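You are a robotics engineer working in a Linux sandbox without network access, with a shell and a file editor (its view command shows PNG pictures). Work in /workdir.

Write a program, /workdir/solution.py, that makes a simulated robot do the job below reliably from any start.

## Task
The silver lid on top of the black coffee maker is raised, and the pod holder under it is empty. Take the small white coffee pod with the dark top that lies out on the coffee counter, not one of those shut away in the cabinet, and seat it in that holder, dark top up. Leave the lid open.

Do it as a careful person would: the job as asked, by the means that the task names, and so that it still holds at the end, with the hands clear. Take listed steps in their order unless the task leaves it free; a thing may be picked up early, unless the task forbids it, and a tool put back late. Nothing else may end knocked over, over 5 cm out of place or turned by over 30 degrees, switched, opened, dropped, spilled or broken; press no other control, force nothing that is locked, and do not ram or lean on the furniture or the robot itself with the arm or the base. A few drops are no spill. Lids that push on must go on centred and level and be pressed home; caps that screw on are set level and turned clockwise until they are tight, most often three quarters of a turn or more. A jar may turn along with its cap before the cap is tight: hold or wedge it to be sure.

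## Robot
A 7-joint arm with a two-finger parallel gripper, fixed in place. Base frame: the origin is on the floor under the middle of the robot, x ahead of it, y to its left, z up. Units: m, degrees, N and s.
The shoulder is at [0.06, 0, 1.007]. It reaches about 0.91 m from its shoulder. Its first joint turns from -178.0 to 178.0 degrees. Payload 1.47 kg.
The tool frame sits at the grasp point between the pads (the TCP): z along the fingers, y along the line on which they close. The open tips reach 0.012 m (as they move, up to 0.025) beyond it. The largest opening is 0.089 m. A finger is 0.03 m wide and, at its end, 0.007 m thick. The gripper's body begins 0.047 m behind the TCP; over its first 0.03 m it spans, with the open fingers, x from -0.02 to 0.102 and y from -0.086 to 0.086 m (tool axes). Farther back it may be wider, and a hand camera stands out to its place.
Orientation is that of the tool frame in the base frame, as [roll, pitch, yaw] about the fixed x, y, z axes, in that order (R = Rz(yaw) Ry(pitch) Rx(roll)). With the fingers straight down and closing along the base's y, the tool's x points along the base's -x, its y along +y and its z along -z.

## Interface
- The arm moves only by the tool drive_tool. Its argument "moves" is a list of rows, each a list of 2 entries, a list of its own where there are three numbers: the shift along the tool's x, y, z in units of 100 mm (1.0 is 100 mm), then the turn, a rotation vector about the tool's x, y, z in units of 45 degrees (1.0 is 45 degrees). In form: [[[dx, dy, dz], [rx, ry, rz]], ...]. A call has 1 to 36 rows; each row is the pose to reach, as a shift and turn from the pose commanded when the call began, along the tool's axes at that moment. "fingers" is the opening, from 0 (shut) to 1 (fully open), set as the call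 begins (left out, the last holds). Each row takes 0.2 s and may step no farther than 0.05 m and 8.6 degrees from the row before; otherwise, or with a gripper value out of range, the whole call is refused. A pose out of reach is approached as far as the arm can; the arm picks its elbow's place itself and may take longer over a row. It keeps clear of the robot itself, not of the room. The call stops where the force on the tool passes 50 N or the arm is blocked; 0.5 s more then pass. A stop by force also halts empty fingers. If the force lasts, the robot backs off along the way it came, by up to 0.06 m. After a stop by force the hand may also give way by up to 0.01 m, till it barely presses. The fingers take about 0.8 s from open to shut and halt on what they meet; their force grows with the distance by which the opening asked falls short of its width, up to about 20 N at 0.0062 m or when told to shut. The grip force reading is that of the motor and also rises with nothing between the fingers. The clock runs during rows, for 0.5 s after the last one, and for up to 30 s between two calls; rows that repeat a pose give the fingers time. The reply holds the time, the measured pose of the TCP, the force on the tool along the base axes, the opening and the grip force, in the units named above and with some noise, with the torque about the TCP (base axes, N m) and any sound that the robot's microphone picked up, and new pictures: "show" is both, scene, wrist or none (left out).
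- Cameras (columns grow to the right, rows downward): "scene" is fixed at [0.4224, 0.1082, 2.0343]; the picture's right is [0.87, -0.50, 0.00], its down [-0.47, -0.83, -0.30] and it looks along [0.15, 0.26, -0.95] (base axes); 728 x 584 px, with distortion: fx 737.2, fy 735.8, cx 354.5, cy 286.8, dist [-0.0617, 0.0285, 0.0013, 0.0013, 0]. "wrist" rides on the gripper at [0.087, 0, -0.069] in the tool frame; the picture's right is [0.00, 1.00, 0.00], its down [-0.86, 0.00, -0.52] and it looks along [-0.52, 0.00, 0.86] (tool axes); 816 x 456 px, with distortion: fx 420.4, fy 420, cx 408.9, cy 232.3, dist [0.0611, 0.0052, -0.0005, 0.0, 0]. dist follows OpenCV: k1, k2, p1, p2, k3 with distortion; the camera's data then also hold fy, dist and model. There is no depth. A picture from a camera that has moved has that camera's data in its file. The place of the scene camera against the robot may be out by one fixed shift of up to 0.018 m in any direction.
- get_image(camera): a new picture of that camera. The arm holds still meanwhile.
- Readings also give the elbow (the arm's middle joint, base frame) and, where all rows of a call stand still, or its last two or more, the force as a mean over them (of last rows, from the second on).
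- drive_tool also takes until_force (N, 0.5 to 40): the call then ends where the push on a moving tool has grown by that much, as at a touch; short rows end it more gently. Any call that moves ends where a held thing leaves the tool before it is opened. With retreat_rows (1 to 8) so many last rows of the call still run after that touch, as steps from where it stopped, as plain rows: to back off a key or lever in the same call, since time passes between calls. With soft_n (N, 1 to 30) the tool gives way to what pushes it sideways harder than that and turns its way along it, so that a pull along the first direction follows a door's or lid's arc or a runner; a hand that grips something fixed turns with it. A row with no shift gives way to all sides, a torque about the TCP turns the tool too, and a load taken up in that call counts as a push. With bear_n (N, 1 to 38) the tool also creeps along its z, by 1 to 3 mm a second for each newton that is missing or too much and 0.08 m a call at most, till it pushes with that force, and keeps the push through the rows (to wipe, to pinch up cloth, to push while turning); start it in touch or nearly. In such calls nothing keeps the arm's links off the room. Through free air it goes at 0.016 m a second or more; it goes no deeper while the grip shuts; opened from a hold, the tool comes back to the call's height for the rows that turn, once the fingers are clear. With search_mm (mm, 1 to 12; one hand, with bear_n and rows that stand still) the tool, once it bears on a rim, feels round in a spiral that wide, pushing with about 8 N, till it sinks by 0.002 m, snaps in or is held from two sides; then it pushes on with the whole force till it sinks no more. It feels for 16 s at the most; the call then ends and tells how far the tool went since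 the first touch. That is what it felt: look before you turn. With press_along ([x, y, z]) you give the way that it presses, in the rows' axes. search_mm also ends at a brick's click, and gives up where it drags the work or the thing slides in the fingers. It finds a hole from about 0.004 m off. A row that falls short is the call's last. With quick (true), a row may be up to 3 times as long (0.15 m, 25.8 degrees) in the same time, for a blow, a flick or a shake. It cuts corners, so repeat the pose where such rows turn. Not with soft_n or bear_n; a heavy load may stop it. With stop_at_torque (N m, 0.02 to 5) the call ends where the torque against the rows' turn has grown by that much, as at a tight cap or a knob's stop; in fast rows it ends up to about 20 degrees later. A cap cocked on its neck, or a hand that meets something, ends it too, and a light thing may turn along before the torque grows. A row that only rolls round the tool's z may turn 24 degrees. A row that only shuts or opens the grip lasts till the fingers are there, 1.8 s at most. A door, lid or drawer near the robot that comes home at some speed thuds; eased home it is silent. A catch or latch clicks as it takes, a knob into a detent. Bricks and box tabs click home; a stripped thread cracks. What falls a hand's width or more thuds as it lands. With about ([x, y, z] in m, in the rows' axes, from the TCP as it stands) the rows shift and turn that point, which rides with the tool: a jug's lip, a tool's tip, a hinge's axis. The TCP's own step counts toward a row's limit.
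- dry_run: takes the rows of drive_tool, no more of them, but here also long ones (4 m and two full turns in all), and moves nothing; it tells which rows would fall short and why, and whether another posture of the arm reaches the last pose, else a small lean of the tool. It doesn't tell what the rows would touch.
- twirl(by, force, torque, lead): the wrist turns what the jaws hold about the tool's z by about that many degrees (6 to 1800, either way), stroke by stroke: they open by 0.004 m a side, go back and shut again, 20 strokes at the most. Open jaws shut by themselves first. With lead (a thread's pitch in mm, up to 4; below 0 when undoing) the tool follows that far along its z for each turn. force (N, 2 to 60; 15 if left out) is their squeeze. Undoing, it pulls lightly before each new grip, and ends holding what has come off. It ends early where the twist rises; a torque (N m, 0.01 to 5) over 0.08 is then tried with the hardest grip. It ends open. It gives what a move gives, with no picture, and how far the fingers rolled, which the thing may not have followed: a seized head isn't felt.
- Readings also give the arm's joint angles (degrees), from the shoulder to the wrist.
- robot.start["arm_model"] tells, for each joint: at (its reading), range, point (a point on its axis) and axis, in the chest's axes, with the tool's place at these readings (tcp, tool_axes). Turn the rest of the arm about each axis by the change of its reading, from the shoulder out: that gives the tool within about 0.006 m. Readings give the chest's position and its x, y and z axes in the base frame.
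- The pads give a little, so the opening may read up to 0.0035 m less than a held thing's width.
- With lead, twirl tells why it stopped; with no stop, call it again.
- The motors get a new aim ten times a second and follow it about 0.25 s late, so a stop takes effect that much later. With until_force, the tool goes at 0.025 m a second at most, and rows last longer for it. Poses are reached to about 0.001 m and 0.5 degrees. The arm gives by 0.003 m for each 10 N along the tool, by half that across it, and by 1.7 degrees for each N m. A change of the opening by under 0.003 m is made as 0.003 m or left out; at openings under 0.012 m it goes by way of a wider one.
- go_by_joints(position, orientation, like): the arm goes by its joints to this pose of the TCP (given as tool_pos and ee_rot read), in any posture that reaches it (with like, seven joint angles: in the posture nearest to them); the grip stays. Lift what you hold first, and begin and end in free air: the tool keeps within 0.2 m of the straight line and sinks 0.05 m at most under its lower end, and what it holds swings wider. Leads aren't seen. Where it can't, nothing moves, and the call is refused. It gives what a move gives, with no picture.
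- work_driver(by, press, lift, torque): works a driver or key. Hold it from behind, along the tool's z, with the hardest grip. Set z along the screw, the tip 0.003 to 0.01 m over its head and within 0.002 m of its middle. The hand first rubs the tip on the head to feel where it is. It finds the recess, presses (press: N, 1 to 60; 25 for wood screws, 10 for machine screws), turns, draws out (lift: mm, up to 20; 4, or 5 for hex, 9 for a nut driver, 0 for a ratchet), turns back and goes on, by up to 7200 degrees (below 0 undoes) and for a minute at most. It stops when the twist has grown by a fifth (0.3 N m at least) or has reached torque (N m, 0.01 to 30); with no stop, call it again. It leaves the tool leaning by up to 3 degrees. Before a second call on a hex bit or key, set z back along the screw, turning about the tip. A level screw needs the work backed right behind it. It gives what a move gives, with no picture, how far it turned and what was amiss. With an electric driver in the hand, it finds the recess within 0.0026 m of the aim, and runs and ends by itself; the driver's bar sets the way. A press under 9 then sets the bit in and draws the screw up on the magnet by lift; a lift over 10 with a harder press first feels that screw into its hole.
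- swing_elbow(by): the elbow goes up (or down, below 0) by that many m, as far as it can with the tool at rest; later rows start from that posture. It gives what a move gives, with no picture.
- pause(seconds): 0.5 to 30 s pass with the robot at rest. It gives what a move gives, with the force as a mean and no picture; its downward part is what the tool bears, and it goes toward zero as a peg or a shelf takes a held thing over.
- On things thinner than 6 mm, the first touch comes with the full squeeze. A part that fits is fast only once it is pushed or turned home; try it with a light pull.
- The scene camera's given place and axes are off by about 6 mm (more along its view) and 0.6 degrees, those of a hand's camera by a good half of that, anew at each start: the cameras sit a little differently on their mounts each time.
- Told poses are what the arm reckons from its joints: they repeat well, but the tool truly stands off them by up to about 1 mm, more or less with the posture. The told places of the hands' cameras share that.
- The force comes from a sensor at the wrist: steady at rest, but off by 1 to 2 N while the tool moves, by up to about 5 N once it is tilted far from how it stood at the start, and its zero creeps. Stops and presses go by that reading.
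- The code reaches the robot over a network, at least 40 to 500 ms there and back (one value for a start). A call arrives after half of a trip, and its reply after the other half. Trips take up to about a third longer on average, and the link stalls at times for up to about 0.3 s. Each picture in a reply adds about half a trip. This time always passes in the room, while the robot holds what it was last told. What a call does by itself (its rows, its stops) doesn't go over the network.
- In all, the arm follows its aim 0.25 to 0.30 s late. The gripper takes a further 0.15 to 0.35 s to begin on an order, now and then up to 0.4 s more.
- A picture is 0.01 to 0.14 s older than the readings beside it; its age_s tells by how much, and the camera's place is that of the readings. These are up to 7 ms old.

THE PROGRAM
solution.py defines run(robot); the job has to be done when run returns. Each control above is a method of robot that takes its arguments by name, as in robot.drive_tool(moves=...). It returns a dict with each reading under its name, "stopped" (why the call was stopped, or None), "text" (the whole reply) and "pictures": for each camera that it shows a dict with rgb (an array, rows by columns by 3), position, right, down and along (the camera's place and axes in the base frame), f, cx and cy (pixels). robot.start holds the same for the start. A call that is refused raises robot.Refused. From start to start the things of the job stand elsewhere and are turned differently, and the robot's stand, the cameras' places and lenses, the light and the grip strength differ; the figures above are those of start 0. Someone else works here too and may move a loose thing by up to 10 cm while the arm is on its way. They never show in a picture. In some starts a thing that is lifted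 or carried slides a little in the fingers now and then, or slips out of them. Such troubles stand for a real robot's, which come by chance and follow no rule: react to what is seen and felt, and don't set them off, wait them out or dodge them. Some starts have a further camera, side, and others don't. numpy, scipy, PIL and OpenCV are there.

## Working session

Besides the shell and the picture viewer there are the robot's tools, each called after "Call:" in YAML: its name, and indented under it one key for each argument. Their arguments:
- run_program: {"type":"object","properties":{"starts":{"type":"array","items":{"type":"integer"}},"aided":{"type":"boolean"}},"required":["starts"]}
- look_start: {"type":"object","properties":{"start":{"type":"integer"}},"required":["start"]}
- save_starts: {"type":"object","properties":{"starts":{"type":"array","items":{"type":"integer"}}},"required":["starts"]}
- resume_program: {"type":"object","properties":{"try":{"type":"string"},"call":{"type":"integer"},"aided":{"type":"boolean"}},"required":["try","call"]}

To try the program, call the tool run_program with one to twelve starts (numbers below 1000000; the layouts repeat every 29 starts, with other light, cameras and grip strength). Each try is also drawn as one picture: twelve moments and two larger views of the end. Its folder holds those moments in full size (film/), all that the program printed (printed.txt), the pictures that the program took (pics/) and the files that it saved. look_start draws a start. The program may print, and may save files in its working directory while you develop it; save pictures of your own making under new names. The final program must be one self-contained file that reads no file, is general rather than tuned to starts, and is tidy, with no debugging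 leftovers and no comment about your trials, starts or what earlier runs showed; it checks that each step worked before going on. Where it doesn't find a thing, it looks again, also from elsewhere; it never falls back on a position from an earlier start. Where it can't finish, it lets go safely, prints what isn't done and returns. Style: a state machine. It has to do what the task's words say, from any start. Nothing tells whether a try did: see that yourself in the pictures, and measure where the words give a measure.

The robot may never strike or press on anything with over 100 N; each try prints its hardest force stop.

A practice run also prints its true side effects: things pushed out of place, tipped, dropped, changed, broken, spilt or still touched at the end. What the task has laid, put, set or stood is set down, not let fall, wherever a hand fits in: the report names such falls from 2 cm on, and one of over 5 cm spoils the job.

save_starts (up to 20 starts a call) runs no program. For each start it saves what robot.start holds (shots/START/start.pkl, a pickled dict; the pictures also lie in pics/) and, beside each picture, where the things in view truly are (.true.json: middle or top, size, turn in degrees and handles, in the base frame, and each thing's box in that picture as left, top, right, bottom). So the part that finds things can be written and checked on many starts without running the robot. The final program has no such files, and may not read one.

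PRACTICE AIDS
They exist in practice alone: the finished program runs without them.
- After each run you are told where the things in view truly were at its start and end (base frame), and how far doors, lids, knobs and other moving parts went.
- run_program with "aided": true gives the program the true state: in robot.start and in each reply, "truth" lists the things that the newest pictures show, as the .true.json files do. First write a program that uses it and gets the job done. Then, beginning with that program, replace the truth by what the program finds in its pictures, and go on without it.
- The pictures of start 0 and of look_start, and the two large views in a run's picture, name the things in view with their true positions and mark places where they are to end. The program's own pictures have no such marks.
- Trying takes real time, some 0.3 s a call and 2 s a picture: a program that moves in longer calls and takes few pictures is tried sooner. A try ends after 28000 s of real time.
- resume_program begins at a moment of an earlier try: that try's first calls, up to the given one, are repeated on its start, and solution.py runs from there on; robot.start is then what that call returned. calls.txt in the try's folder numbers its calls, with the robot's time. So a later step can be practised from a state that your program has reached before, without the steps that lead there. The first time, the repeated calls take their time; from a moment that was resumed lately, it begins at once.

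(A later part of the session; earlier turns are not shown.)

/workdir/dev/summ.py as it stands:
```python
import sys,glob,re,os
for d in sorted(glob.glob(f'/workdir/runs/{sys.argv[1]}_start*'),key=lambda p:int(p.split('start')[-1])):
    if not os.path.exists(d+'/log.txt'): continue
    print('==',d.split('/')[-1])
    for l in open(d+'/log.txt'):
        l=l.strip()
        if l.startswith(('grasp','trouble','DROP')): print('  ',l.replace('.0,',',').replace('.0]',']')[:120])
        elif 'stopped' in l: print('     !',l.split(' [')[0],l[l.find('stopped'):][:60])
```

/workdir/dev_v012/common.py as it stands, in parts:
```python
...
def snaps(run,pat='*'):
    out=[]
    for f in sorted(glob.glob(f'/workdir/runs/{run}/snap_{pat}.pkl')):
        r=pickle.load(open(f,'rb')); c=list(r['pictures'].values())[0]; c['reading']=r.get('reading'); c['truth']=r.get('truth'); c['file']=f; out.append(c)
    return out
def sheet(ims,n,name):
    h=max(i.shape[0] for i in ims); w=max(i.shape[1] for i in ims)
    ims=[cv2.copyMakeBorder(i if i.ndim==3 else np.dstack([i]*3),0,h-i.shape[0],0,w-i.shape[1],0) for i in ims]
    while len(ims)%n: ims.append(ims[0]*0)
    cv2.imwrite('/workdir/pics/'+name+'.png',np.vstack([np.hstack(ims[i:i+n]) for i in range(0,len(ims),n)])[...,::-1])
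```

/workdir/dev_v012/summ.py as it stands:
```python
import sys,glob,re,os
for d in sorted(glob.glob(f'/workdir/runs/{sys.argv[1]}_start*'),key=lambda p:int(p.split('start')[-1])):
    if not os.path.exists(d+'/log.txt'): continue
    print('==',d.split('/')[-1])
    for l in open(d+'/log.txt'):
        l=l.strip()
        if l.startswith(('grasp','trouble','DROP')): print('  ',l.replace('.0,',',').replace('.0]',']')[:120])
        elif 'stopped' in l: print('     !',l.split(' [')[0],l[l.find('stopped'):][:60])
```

```bash
cd /workdir/dev && python3 summ.py 016 | grep -v "force on the tool changed" | cut -c1-90; grep -c go_by ../runs/016_start*/calls.txt
```

```text
== 016_start0
   grasp [15, -275] lean 0  by 28 34 sq
   DROP at [-9, -180, 1032]
   grasp [42, -155] lean 180  by -15 26 sq -> [-1, -253] -110 97
     ! 41 t 63.5 stopped in row 3: the arm was blocked; the commanded pose is
   trouble: the pod could not be turned
   grasp [43, -154] lean 180  by 0 26 sq -> [-1, -253] -110 97
   grasp [-2, -260] lean 77 66 by 68 97 sq -> [-45, -256] 34 26
   trouble: the pod was no longer seen in its place
   grasp [-2, -260] lean 77 65 by 61 88 sq -> [-50, -252] 34 26
   trouble: the pod was no longer seen in its place
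   grasp [-2, -258] lean 77 65 by 65 72 sq -> [-4, -274] -22 72
   grasp [-8, -294] lean 77 -25 by -25 97 sq -> [-46, -256] 34 26
   trouble: the pod was no longer seen in its place
   grasp [-8, -294] lean 77 -25 by -25 72 sq -> [-4, -274] -22 72
   grasp [-10, -291] lean 77 -25 by -25 72 sq -> [-4, -274] -22 72
   grasp [-10, -291] lean 77 -25 by -25 72 sq -> [-4, -274] -22 72
   grasp [-12, -292] lean 77 -24 by -24 72 sq -> [-4, -274] -22 72
   grasp [-12, -291] lean 77 -24 by -24 72 sq -> [-4, -274] -22 72
   grasp [-11, -292] lean 77 -25 by -25 72 sq -> [-4, -274] -22 72
   grasp [-10, -290] lean 77 -22 by -22 72 sq -> [-4, -274] -22 72
   grasp [-13, -292] lean 77 -22 by -22 72 sq -> [-4, -274] -22 72
   grasp [-5, -295] lean 77 -29 by -29 72 sq -> [-4, -274] -22 72
   trouble: the pod was no longer seen in its place
== 016_start1
   grasp [-85, -259] lean 0  by 11 16 sq
   DROP at [-10, -181, 994]
   grasp [-21, -191] lean 0  by -8 16 sq
   DROP at [-9, -180, 1028]
   grasp [-93, -232] lean 180  by 35 26 sq -> [-3, -283] -45 97
   grasp [8, -280] lean 77 125 by 125 97 sq -> [-12, -297] -20 26
   trouble: the pod was no longer seen in its place
   grasp [7, -282] lean 77 137 by -36 26 sq -> [-8, -285] -45 97
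     ! 93 t 138.8 stopped in row 4: the arm was blocked; the commanded pose is
   trouble: the hand did not get to the pod
   grasp [9, -280] lean 77 127 by -51 88 sq -> [-24, -284] -110 88
   grasp [-11, -295] lean 77 68 by 55 55 ASKEW -> [-11, -292] -20 55
   grasp [-7, -294] lean 77 -4 by -4 97 sq -> [-12, -297] -20 26
   trouble: the pod was no longer seen in its place
   grasp [-7, -293] lean 77 -5 by -5 72 sq -> [-4, -274] -20 72
   grasp [-6, -293] lean 77 -23 by -23 97 sq -> [-12, -297] -20 26
   trouble: the pod was no longer seen in its place
   grasp [-6, -292] lean 77 -24 by -24 72 sq -> [-4, -274] -20 72
   grasp [-11, -289] lean 77 -21 by -21 72 sq -> [-4, -274] -20 72
   grasp [-3, -295] lean 77 -28 by -28 72 sq -> [-4, -274] -20 72
   grasp [-11, -290] lean 77 -24 by -24 72 sq -> [-4, -274] -20 72
   grasp [-12, -290] lean 77 -24 by -24 72 sq -> [-4, -274] -20 72
   grasp [-11, -290] lean 77 -25 by -25 72 sq -> [-4, -274] -20 72
   trouble: the pod was no longer seen in its place
== 016_start3
   grasp [-15, -352] lean 0  by 24 34 sq
   DROP at [-8, -180, 999]
   grasp [8, -217] lean 77 -176 by 4 26 sq -> [-7, -287] -43 97
   trouble: the pod was no longer seen in its place
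   grasp [9, -217] lean 77 179 by 179 97 sq -> [-9, -257] 8 26
   trouble: the pod was no longer seen in its place
   grasp [10, -214] lean 77 174 by -10 26 sq -> [-6, -288] -43 97
   trouble: the pod was no longer seen in its place
   grasp [9, -217] lean 77 -179 by -3 55 sq -> [8, -254] 73 55
   grasp [-11, -248] lean 77 -104 by -104 97 sq -> [-9, -257] 8 26
   trouble: the pod was no longer seen in its place
   grasp [-12, -246] lean 77 -99 by 73 38 sq -> [-7, -290] -43 97
   grasp [-10, -288] lean 0  by 12 34 sq
   DROP at [-10, -179, 999]
   grasp [36, -243] lean 180  by -82 97 sq -> [-14, -262] -17 26
   trouble: the pod was no longer seen in its place
   grasp [16, -165] lean 180  by -9 26 sq -> [-3, -283] -43 97
   grasp [-2, -278] lean 77 131 by 131 97 sq -> [-9, -257] 8 26
   trouble: the pod was no longer seen in its place
   grasp [-2, -279] lean 77 126 by 126 88 sq -> [-10, -252] 8 26
   trouble: the pod was no longer seen in its place
   grasp [-1, -280] lean 77 126 by -49 97 sq -> [-26, -243] -107 97
   grasp [-11, -253] lean 77 68 by 65 88 sq -> [-11, -252] 8 26
   trouble: the pod was no longer seen in its place
   grasp [-10, -253] lean 77 69 by 69 72 sq -> [-5, -274] -18 72
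   grasp [-9, -290] lean 77 -12 by -12 97 sq -> [-9, -257] 8 26
   trouble: the pod was no longer seen in its place
   trouble: the pod was no longer seen in its place
== 016_start8
   grasp [-101, -180] lean 0  by 31 22 sq
   DROP at [-10, -179, 996]
   grasp [-10, -242] lean 77 173 by -7 26 sq -> [-8, -286] -34 97
   grasp [-9, -287] lean 0  by -9 22 sq
   DROP at [-9, -180, 1030]
   grasp [58, -183] lean 180  by -13 26 sq -> [-0, -251] -98 97
   grasp [1, -244] lean 77 73 by 66 88 sq -> [-12, -292] -9 26
   trouble: the pod was no longer seen in its place
   grasp [1, -243] lean 77 75 by 75 72 sq -> [-7, -273] -9 72
   grasp [-12, -290] lean 77 -5 by -5 97 sq -> [-11, -297] -9 26
   trouble: the pod was no longer seen in its place
   grasp [-12, -290] lean 77 -5 by -5 72 sq -> [-7, -273] -9 72
   grasp [-7, -291] lean 77 -9 by -17 88 sq -> [-12, -292] -9 26
   trouble: the pod was no longer seen in its place
   grasp [-7, -291] lean 77 -10 by -10 72 sq -> [-7, -273] -9 72
   grasp [-13, -286] lean 77 -6 by -6 72 sq -> [-7, -273] -9 72
   grasp [-13, -285] lean 77 -5 by -5 72 sq -> [-7, -273] -9 72
   grasp [-8, -287] lean 77 -12 by -12 72 sq -> [-7, -273] -9 72
   grasp [-9, -286] lean 77 -12 by -12 72 sq -> [-7, -273] -9 72
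   grasp [-16, -287] lean 77 -4 by -4 72 sq -> [-7, -273] -9 72
   grasp [-8, -289] lean 77 -10 by -10 72 sq -> [-7, -273] -9 72
   trouble: the pod was no longer seen in its place
== 016_start9
   grasp [-7, -277] lean 0  by 10 34 sq
   DROP at [-10, -181, 999]
   grasp [-7, -211] lean 77 165 by -15 26 sq -> [-6, -287] -53 97
     ! 39 t 57.3 stopped in row 4: the held thing left the tool; the commande
   trouble: the pod slipped out of the fingers
   grasp [1, -203] lean 0  by -17 34 sq
     ! 53 t 77.5 stopped in row 4: the held thing left the tool; the commande
   trouble: the pod slipped out of the fingers
   grasp [6, -188] lean 0  by -9 34 sq
   DROP at [-11, -180, 1032]
   grasp [33, -153] lean 180  by -18 26 sq -> [-1, -254] -115 97
   trouble: the pod was no longer seen in its place
   grasp [32, -154] lean 180  by 72 55 sq -> [-11, -252] -25 55
   trouble: the pod was no longer seen in its place
   grasp [32, -154] lean 180  by -3 26 sq -> [-1, -254] -115 97
   trouble: the pod was no longer seen in its place
   grasp [34, -155] lean 180  by -3 55 sq -> [-11, -252] -25 55
   trouble: the pod was no longer seen in its place
   grasp [33, -154] lean 180  by 57 55 sq -> [-11, -252] -25 55
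   trouble: the pod was no longer seen in its place
   grasp [32, -155] lean 180  by 12 26 sq -> [-1, -254] -115 97
   trouble: the pod was no longer seen in its place
   grasp [33, -155] lean 180  by 5 38 sq -> [-10, -256] 0 38
     ! 145 t 212.3 stopped in row 4: the held thing left the tool; the commande
   trouble: the pod slipped out of the fingers
   grasp [33, -161] lean 180  by -40 72 sq -> [-10, -289] -28 72
   trouble: the pod was no longer seen in its place
   grasp [33, -161] lean 180  by -25 55 sq -> [-11, -252] -25 55
   trouble: the pod was no longer seen in its place
   grasp [33, -160] lean 180  by 12 55 sq -> [-11, -252] -25 55
   trouble: the pod was no longer seen in its place
   grasp [34, -161] lean 180  by -48 55 sq -> [-11, -252] -25 55
   grasp [-10, -251] lean 180  by -48 97 sq -> [-10, -263] 0 26
   trouble: the pod was no longer seen in its place
../runs/016_start0/calls.txt:0
../runs/016_start1/calls.txt:3
../runs/016_start3/calls.txt:3
../runs/016_start8/calls.txt:5
../runs/016_start9/calls.txt:0
```

```bash
cd /workdir && grep -B4 -A3 "arm was blocked" runs/016_start0/log.txt | grep -v "^      " | cut -c1-200; echo; grep -B7 -A4 "arm was blocked" runs/016_start1/log.txt | grep -v "^      " | cut -c1-200; echo; for s in 9 3; do grep -B2 "no longer" runs/016_start$s/log.txt | grep "find_top\|snap" | cut -c1-90 | paste - - | head -5; done
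cd dev; python3 - <<'E'
from common import *
import re
ims=[]
for run in ('016_start9','016_start3','016_start0'):
    t=open(f'/workdir/runs/{run}/log.txt').read().split('\n'); n=0
    for i,l in enumerate(t):
        if 'no longer' in l and 'SEQ' not in l and n<(3 if run[-1]!='0' else 2):
            k=[int(re.search(r'snap (\d+)',m).group(1)) for m in t[i-4:i] if 'snap' in m][-1]; n+=1
            c=snaps(run,'%02d_*'%k)[0]; im=cv2.resize(c['rgb'],None,fx=.5,fy=.5,interpolation=cv2.INTER_AREA); cv2.putText(im,run[4:]+' %d'%k,(2,222),0,.4,(0,255,0),1); ims.append(im)
sheet(ims,4,'t')
E
```

```text
   38 t 58.2 [0.5692, 0.2205, 0.9392] [-179.9, -64.1, 30.7] F [0.0, -0.5, -0.4] gap 0.044 19.5 q [-11, 3, 34, 132, 160, 19, -166] elb [0.12, 0.02, 1.3] 
   39 t 59.7 [0.5547, 0.2125, 0.9851] [179.6, -63.8, 31.2] F [0.2, -0.3, -0.3] gap 0.044 19.0 q [-10, -6, 34, 134, 148, 14, -149] elb [0.08, 0.03, 1.3] 
SET_DOWN
   40 dry every row is in reach
   41 t 63.5 [0.5594, 0.1891, 0.9809] [-172.8, -60.3, 18.8] F [0.1, -0.5, -0.3] gap 0.044 19.0 q [-67, -72, 77, 144, 130, 59, -76] elb [-0.0, 0.27, 1.11] stopped in row 3: the arm was blocked; the com
   trouble: the pod could not be turned
PUT_BACK
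   42 dry every row is in reach

   90 dry every row is in reach
   grasp [7.0, -282.0] lean 77 137 by -36 26 sq -> [-8.0, -285.0] -45 97
APPROACH
   91 t 137.0 [0.2136, 0.4737, 1.1021] [-179.7, -64.0, 54.4] F [0.0, 0.1, -1.1] gap 0.0887 0.1 q [25, -36, 56, 148, 43, -5, -8] elb [-0.09, -0.02, 1.26] 
   92 snap 20 wrist [([0.261, 0.539, 0.93], 77)]
   93 t 138.8 [0.2183, 0.4808, 1.0769] [-179.9, -63.9, 54.6] F [0.0, 0.1, -1.1] gap 0.07 0.1 q [22, -30, 60, 148, 42, -11, -8] elb [-0.07, -0.0, 1.27] stopped in row 4: the arm was blocked; the comman
   trouble: the hand did not get to the pod
BACK_OFF
   94 t 140.3 [0.2183, 0.4807, 1.0769] [-179.8, -63.9, 54.5] F [0.1, 0.0, -1.1] gap 0.07 0.1 q [22, -30, 60, 148, 42, -11, -8] elb [-0.07, -0.0, 1.27] 
   95 t 141.3 [0.2133, 0.4732, 1.1027] [-179.8, -63.8, 54.5] F [-0.1, -0.1, -1.0] gap 0.07 0.0 q [25, -36, 55, 148, 43, -4, -8] elb [-0.09, -0.02, 1.26] 

   81 snap 20 wrist [([0.604, 0.199, 0.927], 180)]	      find_toppled (('Pod', [0.6004, 0.1974, 0.93], 77, -44), 0.8628) 0.2s
   91 snap 23 wrist [([0.604, 0.199, 0.927], 180)]	      find_toppled (('Pod', [0.6018, 0.201, 0.93], 77, 22), 0.8599) 0.2s
   101 snap 26 wrist [([0.604, 0.199, 0.927], 180)]	      find_toppled (('Pod', [0.6013, 0.1954, 0.93], 77, 113), 0.8275) 0.3s
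   111 snap 29 wrist [([0.604, 0.199, 0.927], 180)]	      find_toppled (('Pod', [0.6062, 0.2006, 0.93], 77, 151), 0.8775) 0.2s
   121 snap 32 wrist [([0.604, 0.199, 0.927], 180)]	      find_toppled (('Pod', [0.6033, 0.2034, 0.93], 77, -124), 0.7979) 0.2s
      find_toppled (('Pod', [0.5343, 0.2333, 0.93], 77, 50), 0.749) 0.2s	      find_toppled (('Pod', [0.5369, 0.2376, 0.93], 77, 18), 0.6999) 0.2s
      find_toppled (('Pod', [0.5432, 0.2412, 0.93], 77, 71), 0.777) 0.2s	   82 snap 18 wrist [([0.506, 0.232, 0.93], 77)]
      find_toppled (None, 0.0) 0.0s	   136 snap 28 wrist [([0.583, 0.271, 0.927], 180)]
      find_toppled (None, 0.0) 0.0s	   166 snap 34 wrist [([0.484, 0.205, 0.93], 77)]
      find_toppled (None, 0.0) 0.0s	   177 snap 37 wrist [([0.484, 0.205, 0.93], 77)]
```

View /workdir/pics/t.png

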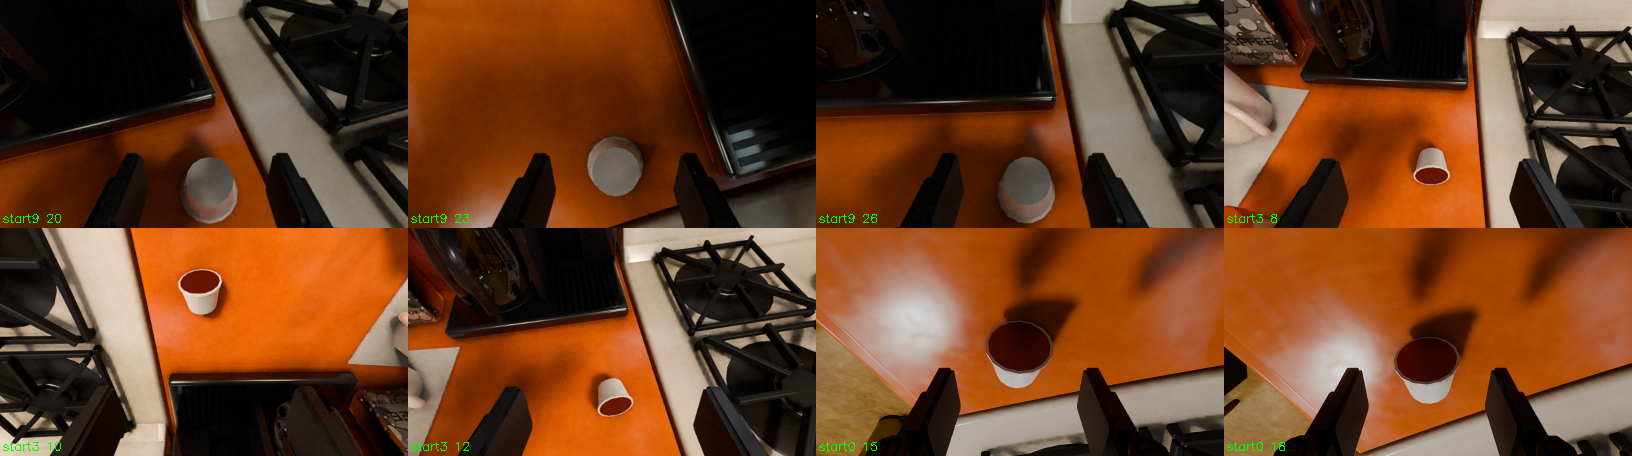

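```bash
cd /workdir && cat > solution.py <<'E'
def run(robot):
    print(robot.start['text'][:400])
E
```

```text
(no output)
```

Call:
resume_program:
  try: "016_start1"
  call: 93

```text
start 1: the program ran to its end; ended at 139 s after 0 calls; force stops 0; side effects: none; picture: runs/017_start1/film.png
truly, at the start (base frame, m): coffee pod middle [0.17, 0.562, 0.926], turned -39.0 degrees; pod holder top [0.253, 0.819, 1.2], turned 0.0 degrees
truly, at the end (base frame, m): coffee pod middle [0.261, 0.539, 0.93], turned 130.0 degrees; pod holder top [0.253, 0.819, 1.2], turned 0.0 degrees; toothpick jar middle [0.08, 0.51, 0.953], turned 0.0 degrees; oven light switch middle [0.373, 0.393, 0.828], slid to -0.0 (shut 0.0, open 0.014); tall mug middle [-0.059, 0.529, 0.974], turned -62.0 degrees; coffee stop key middle [0.11, 0.742, 1.239], slid to -0.0 (shut 0.0, open 0.003); mug middle [-0.025, 0.657, 0.961], turned -25.0 degrees; cup key middle [0.08, 0.742, 1.239], slid to -0.0 (shut 0.0, open 0.003); front left burner grate middle [0.518, 0.56, 0.932], turned 0.0 degrees; drying mat middle [-0.05, 0.605, 0.911], turned -5.0 degrees; front left burner knob middle [0.445, 0.392, 0.838], turned to 0.0 degrees (shut 0.0, open 200.0); pot key middle [0.05, 0.742, 1.239], slid to -0.0 (shut 0.0, open 0.003); filter drawer middle [0.102, 0.798, 1.177], slid to 0.0 (shut 0.0, open 0.125); coffee carafe middle [0.104, 0.807, 1.011], turned 100.0 degrees; back left burner knob middle [0.526, 0.392, 0.838], turned to 0.0 degrees (shut 0.0, open 200.0); coffee maker middle [0.174, 0.875, 1.086], turned 0.0 degrees
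truly, parts that move: coffee stop key slides from 0 (shut) to 3 (open) mm: -0 at the start, -0 to -0 on the way, -0 at the end; cup key slides from 0 (shut) to 3 (open) mm: -0 at the start, -0 to -0 on the way, -0 at the end; pot key slides from 0 (shut) to 3 (open) mm: -0 at the start, -0 to -0 on the way, -0 at the end; filter drawer slides from 0 (shut) to 125 (open) mm: 0 at the start, 0 to 0 on the way, 0 at the end; pod lid turns from 0 (shut) to 85 (open) degrees: 85 at the start, 85 to 85 on the way, 85 at the end; oven timer dial turns from 0 (shut) to 270 (open) degrees: 0 at the start, 0 to 0 on the way, 0 at the end; oven light switch slides from 0 (shut) to 14 (open) mm: -0 at the start, -0 to -0 on the way, -0 at the end; front left burner knob turns from 0 (shut) to 200 (open) degrees: 0 at the start, 0 to 0 on the way, 0 at the end
time_s: 138.8
tool_pos: [0.2184, 0.4808, 1.0768]
ee_rot: [-179.9, -63.9, 54.6]
contact_force: [0.0, 0.1, -1.1]
ft_torque: [0.05, -0.05, -0.03]
finger_gap: 0.07
grasp_force: 0.0
joint angles: [22.1, -30.4, 60.0, 148.5, 42.3, -11.1, -7.9]
elbow: [-0.073, -0.0049, 1.273]
joints allow a turn about the tool's z of: [0.0, -270.0]
the forearm leant on something, up to 22 N
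chest position: [0.0001, -0.000
```

```bash
cd /workdir && ls runs/017_start1/film runs/017_start1/pics | head -30; grep -il "leant" runs/*/*.txt | head
```

```text
runs/017_start1/film:
00_0s.png
01_13s.png
02_23s.png
03_35s.png
04_47s.png
05_58s.png
06_77s.png
07_88s.png
08_101s.png
09_115s.png
10_131s.png
11_139s.png
runs/017_start1/printed.txtls: cannot access 'runs/017_start1/pics': No such file or directory
```

View /workdir/runs/017_start1/film.png

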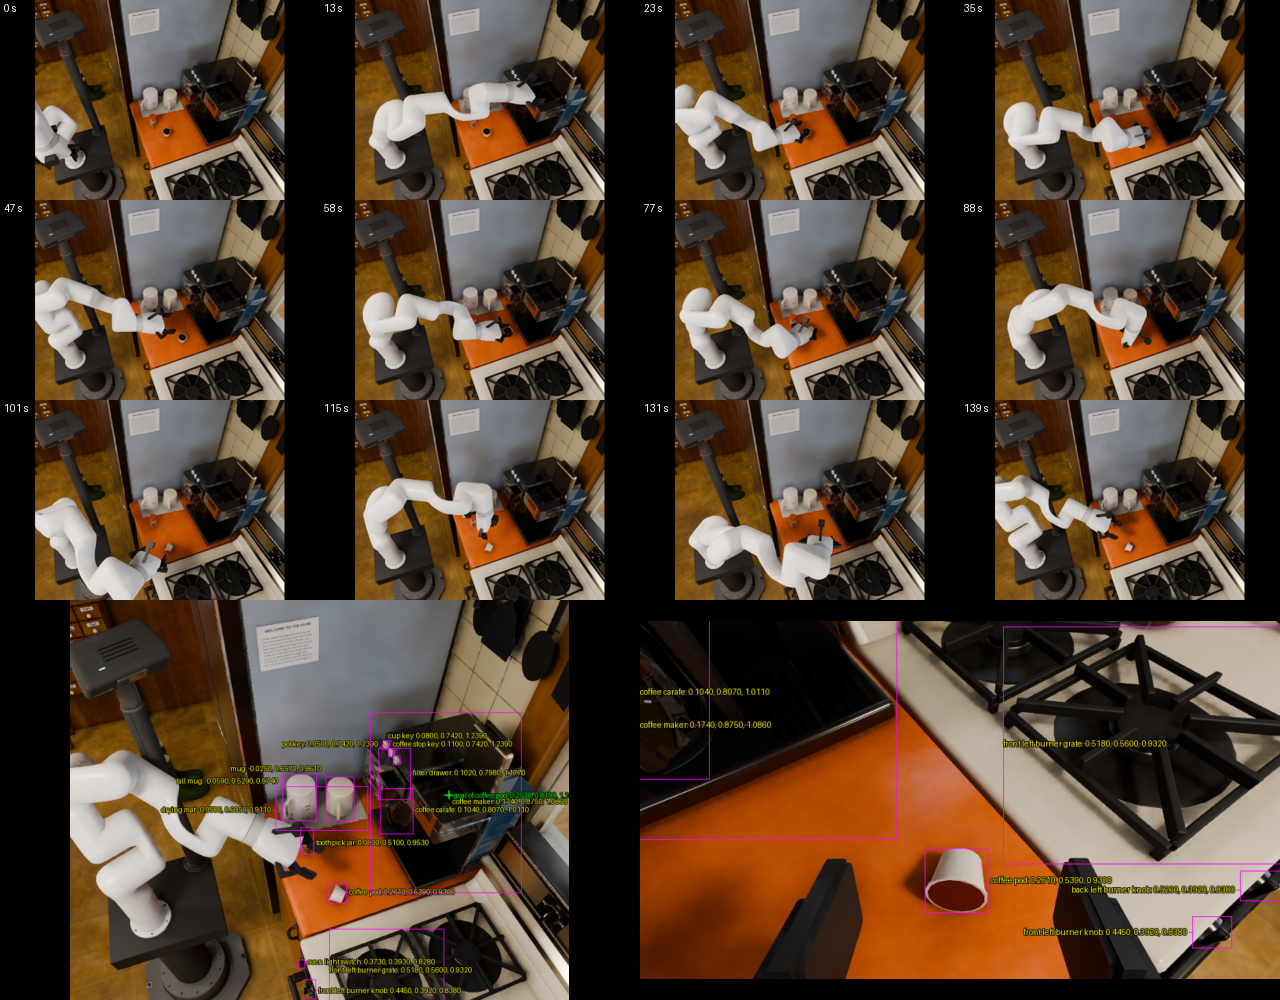

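```bash
cd /workdir/dev && ls -la && wc -l p*.py wrapper.py && cat build.sh && cat p0_geom.py p1_counter.py
```

```text
total 176
drwxr-xr-x 2 agent agent  4096 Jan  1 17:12 .
drwxr-xr-x 8 agent agent  4096 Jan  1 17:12 ..
-rwxr-xr-x 1 agent agent   487 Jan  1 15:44 build.sh
-rw-r--r-- 1 agent agent  2575 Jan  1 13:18 common.py
-rw-r--r-- 1 agent agent   382 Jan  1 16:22 ed.py
-rw-r--r-- 1 agent agent   856 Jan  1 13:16 exp1.py
-rw-r--r-- 1 agent agent  2573 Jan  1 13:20 exp2.py
-rw-r--r-- 1 agent agent  1646 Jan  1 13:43 exp3.py
-rw-r--r-- 1 agent agent  2128 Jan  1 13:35 fingers.py
-rw-r--r-- 1 agent agent   988 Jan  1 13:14 kin.py
-rw-r--r-- 1 agent agent   388 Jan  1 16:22 lib.py
-rw-r--r-- 1 agent agent  2032 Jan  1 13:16 lib0.py
-rw-r--r-- 1 agent agent  4372 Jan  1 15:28 p0_geom.py
-rw-r--r-- 1 agent agent  4926 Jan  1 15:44 p1_counter.py
-rw-r--r-- 1 agent agent  6423 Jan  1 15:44 p2_fine.py
-rw-r--r-- 1 agent agent  4871 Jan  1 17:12 p2b_toppled.py
-rw-r--r-- 1 agent agent 11174 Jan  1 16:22 p3_plan.py
-rw-r--r-- 1 agent agent  3284 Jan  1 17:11 p4_hand.py
-rw-r--r-- 1 agent agent 17396 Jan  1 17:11 p5_job.py
-rw-r--r-- 1 agent agent   464 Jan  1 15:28 summ.py
-rw-r--r-- 1 agent agent  1424 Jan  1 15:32 t_bay.py
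-rw-r--r-- 1 agent agent  1175 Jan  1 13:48 t_clutter.py
-rw-r--r-- 1 agent agent  1260 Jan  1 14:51 t_clutter2.py
-rw-r--r-- 1 agent agent  1194 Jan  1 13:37 t_col.py
-rw-r--r-- 1 agent agent   813 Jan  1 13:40 t_counter.py
-rw-r--r-- 1 agent agent  1256 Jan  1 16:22 t_cover.py
-rw-r--r-- 1 agent agent   792 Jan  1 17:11 t_false.py
-rw-r--r-- 1 agent agent  1584 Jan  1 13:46 t_fine.py
-rw-r--r-- 1 agent agent   916 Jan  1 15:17 t_log.py
-rw-r--r-- 1 agent agent   749 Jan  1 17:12 t_show.py
-rw-r--r-- 1 agent agent   954 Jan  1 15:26 t_top.py
-rw-r--r-- 1 agent agent  1297 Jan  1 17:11 t_top2.py
-rw-r--r-- 1 agent agent  4395 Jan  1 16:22 wrapper.py
  122 p0_geom.py
   99 p1_counter.py
  127 p2_fine.py
   92 p2b_toppled.py
  215 p3_plan.py
   74 p4_hand.py
  355 p5_job.py
   73 wrapper.py
 1157 total
#!/bin/bash
cd /workdir/dev
cat p0_geom.py p1_counter.py p2_fine.py p2b_toppled.py p3_plan.py p4_hand.py p5_job.py > ../solution.py
if [ "$1" != final ]; then
  echo "_LOGGED=['find_counter','fit_holder','calibrate_wrist','find_standing','fit_top','find_toppled']; _DROPS=${DROPS:-0}; _SEED=${SEED:-0}; _DROP_Z=(${DROP_Z:-1.05,1.3}); _DROP_TIP=(${DROP_TIP:--0.5,0.5})" >> ../solution.py
  cat wrapper.py >> ../solution.py
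fi
python3 -m py_compile ../solution.py && rm -rf ../__pycache__
import collections
import enum
import itertools

import cv2
import numpy as np
from scipy import ndimage, optimize
from scipy.spatial.transform import Rotation

UP = np.array([0.0, 0.0, 1.0])


def unit(v):
    return v / np.linalg.norm(v, axis=-1, keepdims=True)


def level(heading):
    """The horizontal direction with this heading."""
    return np.array([np.cos(heading), np.sin(heading), 0.0])


def wrap(angle):
    return (angle + np.pi) % (2 * np.pi) - np.pi


def bearing(start, end):
    return np.arctan2(end[1] - start[1], end[0] - start[0])


def turn_between(a, b):
    return Rotation.from_matrix(a.T @ b).as_rotvec()


def lattice(*axes):
    return np.stack(np.meshgrid(*axes, indexing="ij"), -1)


def steps(span, step):
    n = int(round(span / step))
    return np.arange(-n, n + 1) * step


def tool_pose(reading):
    turn = Rotation.from_euler("xyz", reading["ee_rot"], degrees=True)
    return np.array(reading["tool_pos"], float), turn.as_matrix()


class Frame:
    """An upright frame in the base frame; its heights are those above the floor."""

    def __init__(self, x, y, yaw):
        self.origin = np.array([x, y, 0.0])
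        self.yaw = yaw
        self.inward = yaw + np.pi / 2
        self.axes = np.stack([level(yaw), level(self.inward), UP])

    def to_base(self, points):
        return np.asarray(points, float) @ self.axes + self.origin

    def from_base(self, points):
        return (np.asarray(points, float) - self.origin) @ self.axes.T


class View:
    """A picture with its camera model; shift corrects the camera's place along its own axes."""

    def __init__(self, picture, shift=(0.0, 0.0, 0.0)):
        self.rgb = np.asarray(picture["rgb"], np.float32)
        self.axes = unit(np.array([picture[k] for k in ("right", "down", "along")], float))
        self.origin = np.array(picture["position"], float) + np.asarray(shift) @ self.axes
        self.focal = np.array([picture["f"], picture.get("fy") or picture["f"]])
        self.centre = np.array([picture["cx"], picture["cy"]])
        self.dist = np.zeros(5) if picture.get("dist") is None else np.array(picture["dist"], float)

    def project(self, points):
        """Pixels of base-frame points; those behind the camera land far outside."""
        local = (points - self.origin) @ self.axes.T
        depth = np.maximum(local[..., 2], 1e-3)
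        x, y = local[..., 0] / depth, local[..., 1] / depth
        r2 = np.minimum(x * x + y * y, 4.0)
        k1, k2, p1, p2, k3 = self.dist
        gain = 1 + r2 * (k1 + r2 * (k2 + r2 * k3))
        bent = np.stack([x * gain + 2 * p1 * x * y + p2 * (r2 + 2 * x * x),
                         y * gain + 2 * p2 * x * y + p1 * (r2 + 2 * y * y)], -1)
        return np.where(local[..., 2:] > 1e-3, bent * self.focal + self.centre, -1e4)

    def shows(self, points):
        pixels = self.project(points)
        rows, cols = self.rgb.shape[:2]
        return np.all((pixels >= 1) & (pixels <= [cols - 2, rows - 2]), axis=-1)

    def sample(self, image, points, outside=0.0):
        """Values of a one-channel image where the points appear."""
        pixels = self.project(points)
        flat = pixels.reshape(-1, 2).T[::-1]
        values = ndimage.map_coordinates(image, flat, order=1, cval=outside)
        return values.reshape(pixels.shape[:-1])

    def pick(self, image, points):
        """Like sample, but from the nearest pixels of an image with any channels; NaN outside it."""
        col, row = np.moveaxis(np.rint(self.project(points)).astype(int), -1, 0)
        inside = (col >= 0) & (col < image.shape[1]) & (row >= 0) & (row < image.shape[0])
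        values = image[row * inside, col * inside]
        values[~inside] = np.nan
        return values

    def smooth(self, sigma):
        return cv2.GaussianBlur(self.rgb, (0, 0), sigma)


def ramp(value, low, high):
    return np.clip((value - low) / (high - low), 0, 1)


def climb(score, start, span, step, rounds=4):
    """Coarse-to-fine grid search; score takes rows of parameters and the round's number."""
    best, span, step = (np.array(v, float) for v in (start, span, step))
    for k in range(rounds):
        grid = best + lattice(*map(steps, span, step)).reshape(-1, len(best))
        values = score(grid, k)
        best, span, step = grid[np.argmax(values)], step * (span > 0), step / 2
    return best, float(values.max())


# The furniture, in the machine's frame: origin under the holder, x to the right, y to the back.
COUNTER_Z, STOVE_Z, TRAY_Z, DECK_Z = 0.91, 0.915, 0.936, 1.235
COUNTER_LEFT, COUNTER_RIGHT, COUNTER_FRONT, TRAY_FRONT = -0.39, 0.078, -0.402, -0.072
DECK_RIGHT, DECK_FRONT, HOLDER_HALF = 0.069, -0.074, 0.0265

Surface = collections.namedtuple("Surface", "box z")  # box: x range, y range
WORKTOPS = (Surface((COUNTER_LEFT, COUNTER_RIGHT, -0.41, TRAY_FRONT), COUNTER_Z),
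            Surface((COUNTER_RIGHT, 0.16, -0.44, 0.05), STOVE_Z),
            Surface((-0.22, DECK_RIGHT, TRAY_FRONT, 0.05), TRAY_Z))
DECK = Surface((-0.06, DECK_RIGHT, DECK_FRONT, 0.05), DECK_Z)

POD_RADIUS, POD_FOOT_RADIUS, POD_HEIGHT, TOP_RADIUS = 0.024, 0.017, 0.033, 0.0215
SIDE_LEAN, SIDE_HEIGHT = np.radians(77), 0.020  # of a pod that lies on its side, and of its middle


def orange(rgb):
    """How much each pixel looks like the counter's laminate, from 0 to 1."""
    r, g, b = np.moveaxis(rgb, -1, 0)
    hue = (g - b) / np.maximum(r - b, 1)
    chroma = (r - b) / np.maximum(r, 1)
    return ramp(hue, 0.54, 0.47) * ramp(chroma, 0.55, 0.75) * ramp(r, 60, 130)


def white(rgb):
    """How much each pixel looks like white enamel or plastic, from 0 to 1."""
    high, low = rgb.max(-1), rgb.min(-1)
    return ramp(low / np.maximum(high, 1), 0.50, 0.68) * ramp(high, 70, 120)


def black(rgb):
    return ramp(rgb.max(-1), 70, 40)


def placed(poses, points):
    """Machine-frame points in the base frame, for each row (x, y, yaw) of poses."""
    x, y, yaw = poses.T[:, :, None]
    u, v, z = points.T
    cos, sin = np.cos(yaw), np.sin(yaw)
    return np.stack([x + cos * u - sin * v, y + sin * u + cos * v, z + 0 * x], -1)


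def search_counter(views):
    """Rough machine frame from the pattern of orange counter, white stove and black drip tray."""
    cell, reach, margin = 0.01, 1.5, 50
    axis = steps(reach, cell)
    inner = axis[margin:-margin]
    points = lattice(axis, axis, [COUNTER_Z])[:, :, 0]
    maps = np.zeros((3,) + points.shape[:2], np.float32)
    for view in views:
        rgb = view.smooth(1.5)
        for layer, colour in zip(maps, (orange, white, black)):
            layer += view.sample(colour(rgb) - 0.3, points) / len(views)
    pattern = (  # colour, weight, x range, y range
        (0, 2.0, -0.21, 0.08, -0.40, -0.08), (0, 0.4, -0.38, -0.20, -0.40, -0.37),
        (0, -0.7, -0.38, 0.10, -0.45, -0.41), (0, -0.7, 0.08, 0.14, -0.40, -0.08),
        (0, -0.4, -0.22, 0.06, -0.07, -0.03), (1, 0.5, 0.09, 0.15, -0.40, -0.08),
        (2, 0.5, -0.22, 0.06, -0.07, -0.01), (2, 0.3, 0.20, 0.33, -0.32, -0.20))
    best = (-np.inf,)
    for yaw in np.radians(np.arange(0, 360, 4.0)):
        cells = np.float32((Frame(0, 0, yaw).to_base(points)[..., :2] + reach) / cell)
        sums = [cv2.integral(cv2.remap(m, cells[..., 1], cells[..., 0], cv2.INTER_LINEAR)) for m in maps]
        score = np.where(inner > -COUNTER_FRONT, 0.0, -np.inf)  # the robot stands before the counter
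        for colour, weight, *box in pattern:
            edges = np.round(np.array(box) / cell).astype(int)
            x0, x1, y0, y1 = (slice(margin + k, margin + k + len(inner)) for k in edges)
            total = sums[colour][x1, y1] - sums[colour][x0, y1] - sums[colour][x1, y0] + sums[colour][x0, y0]
            score = score + weight * total / ((edges[1] - edges[0]) * (edges[3] - edges[2]))
        i, j = np.unravel_index(np.argmax(score), score.shape)
        best = max(best, (score[i, j], yaw, inner[i], inner[j]))
    score, yaw, x, y = best
    return Frame(*Frame(0, 0, yaw).to_base([x, y, 0])[:2], wrap(yaw)), score


def fit_counter(view, guess):
    """Machine frame from the counter's edges at the stove, the front and the drip tray."""
    edges = (((COUNTER_RIGHT, -0.38), (COUNTER_RIGHT, -0.09), (1, 0), 24),
             ((-0.22, COUNTER_FRONT), (0.06, COUNTER_FRONT), (0, -1), 12),
             ((-0.20, TRAY_FRONT), (0.05, TRAY_FRONT), (0, 1), 12))
    points = np.vstack([np.linspace((*a, COUNTER_Z), (*b, COUNTER_Z), n) for a, b, _, n in edges])
    outward = np.vstack([np.tile((*out, 0), (n, 1)) for _, _, out, n in edges])
    image = cv2.GaussianBlur(orange(view.smooth(1.0)), (0, 0), 1.5)

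    def score(poses, round_):
        offset = outward * 0.008 / 1.4 ** round_
        inside = view.sample(image, placed(poses, points - offset))
        outside = view.sample(image, placed(poses, points + offset), outside=1.0)
        return (inside * (1 - outside)).mean(-1)

    pose, quality = climb(score, [*guess.origin[:2], guess.yaw], [0.07, 0.06, 0.2], [0.006, 0.006, 0.02])
    return Frame(*pose), quality


def find_counter(views):
    """The machine's frame as the counter gives it, or None."""
    guess, likeness = search_counter(views)
    frame, quality = max((fit_counter(view, guess) for view in views), key=lambda fit: fit[1])
    return frame if likeness > 1.4 and quality > 0.2 else None
```

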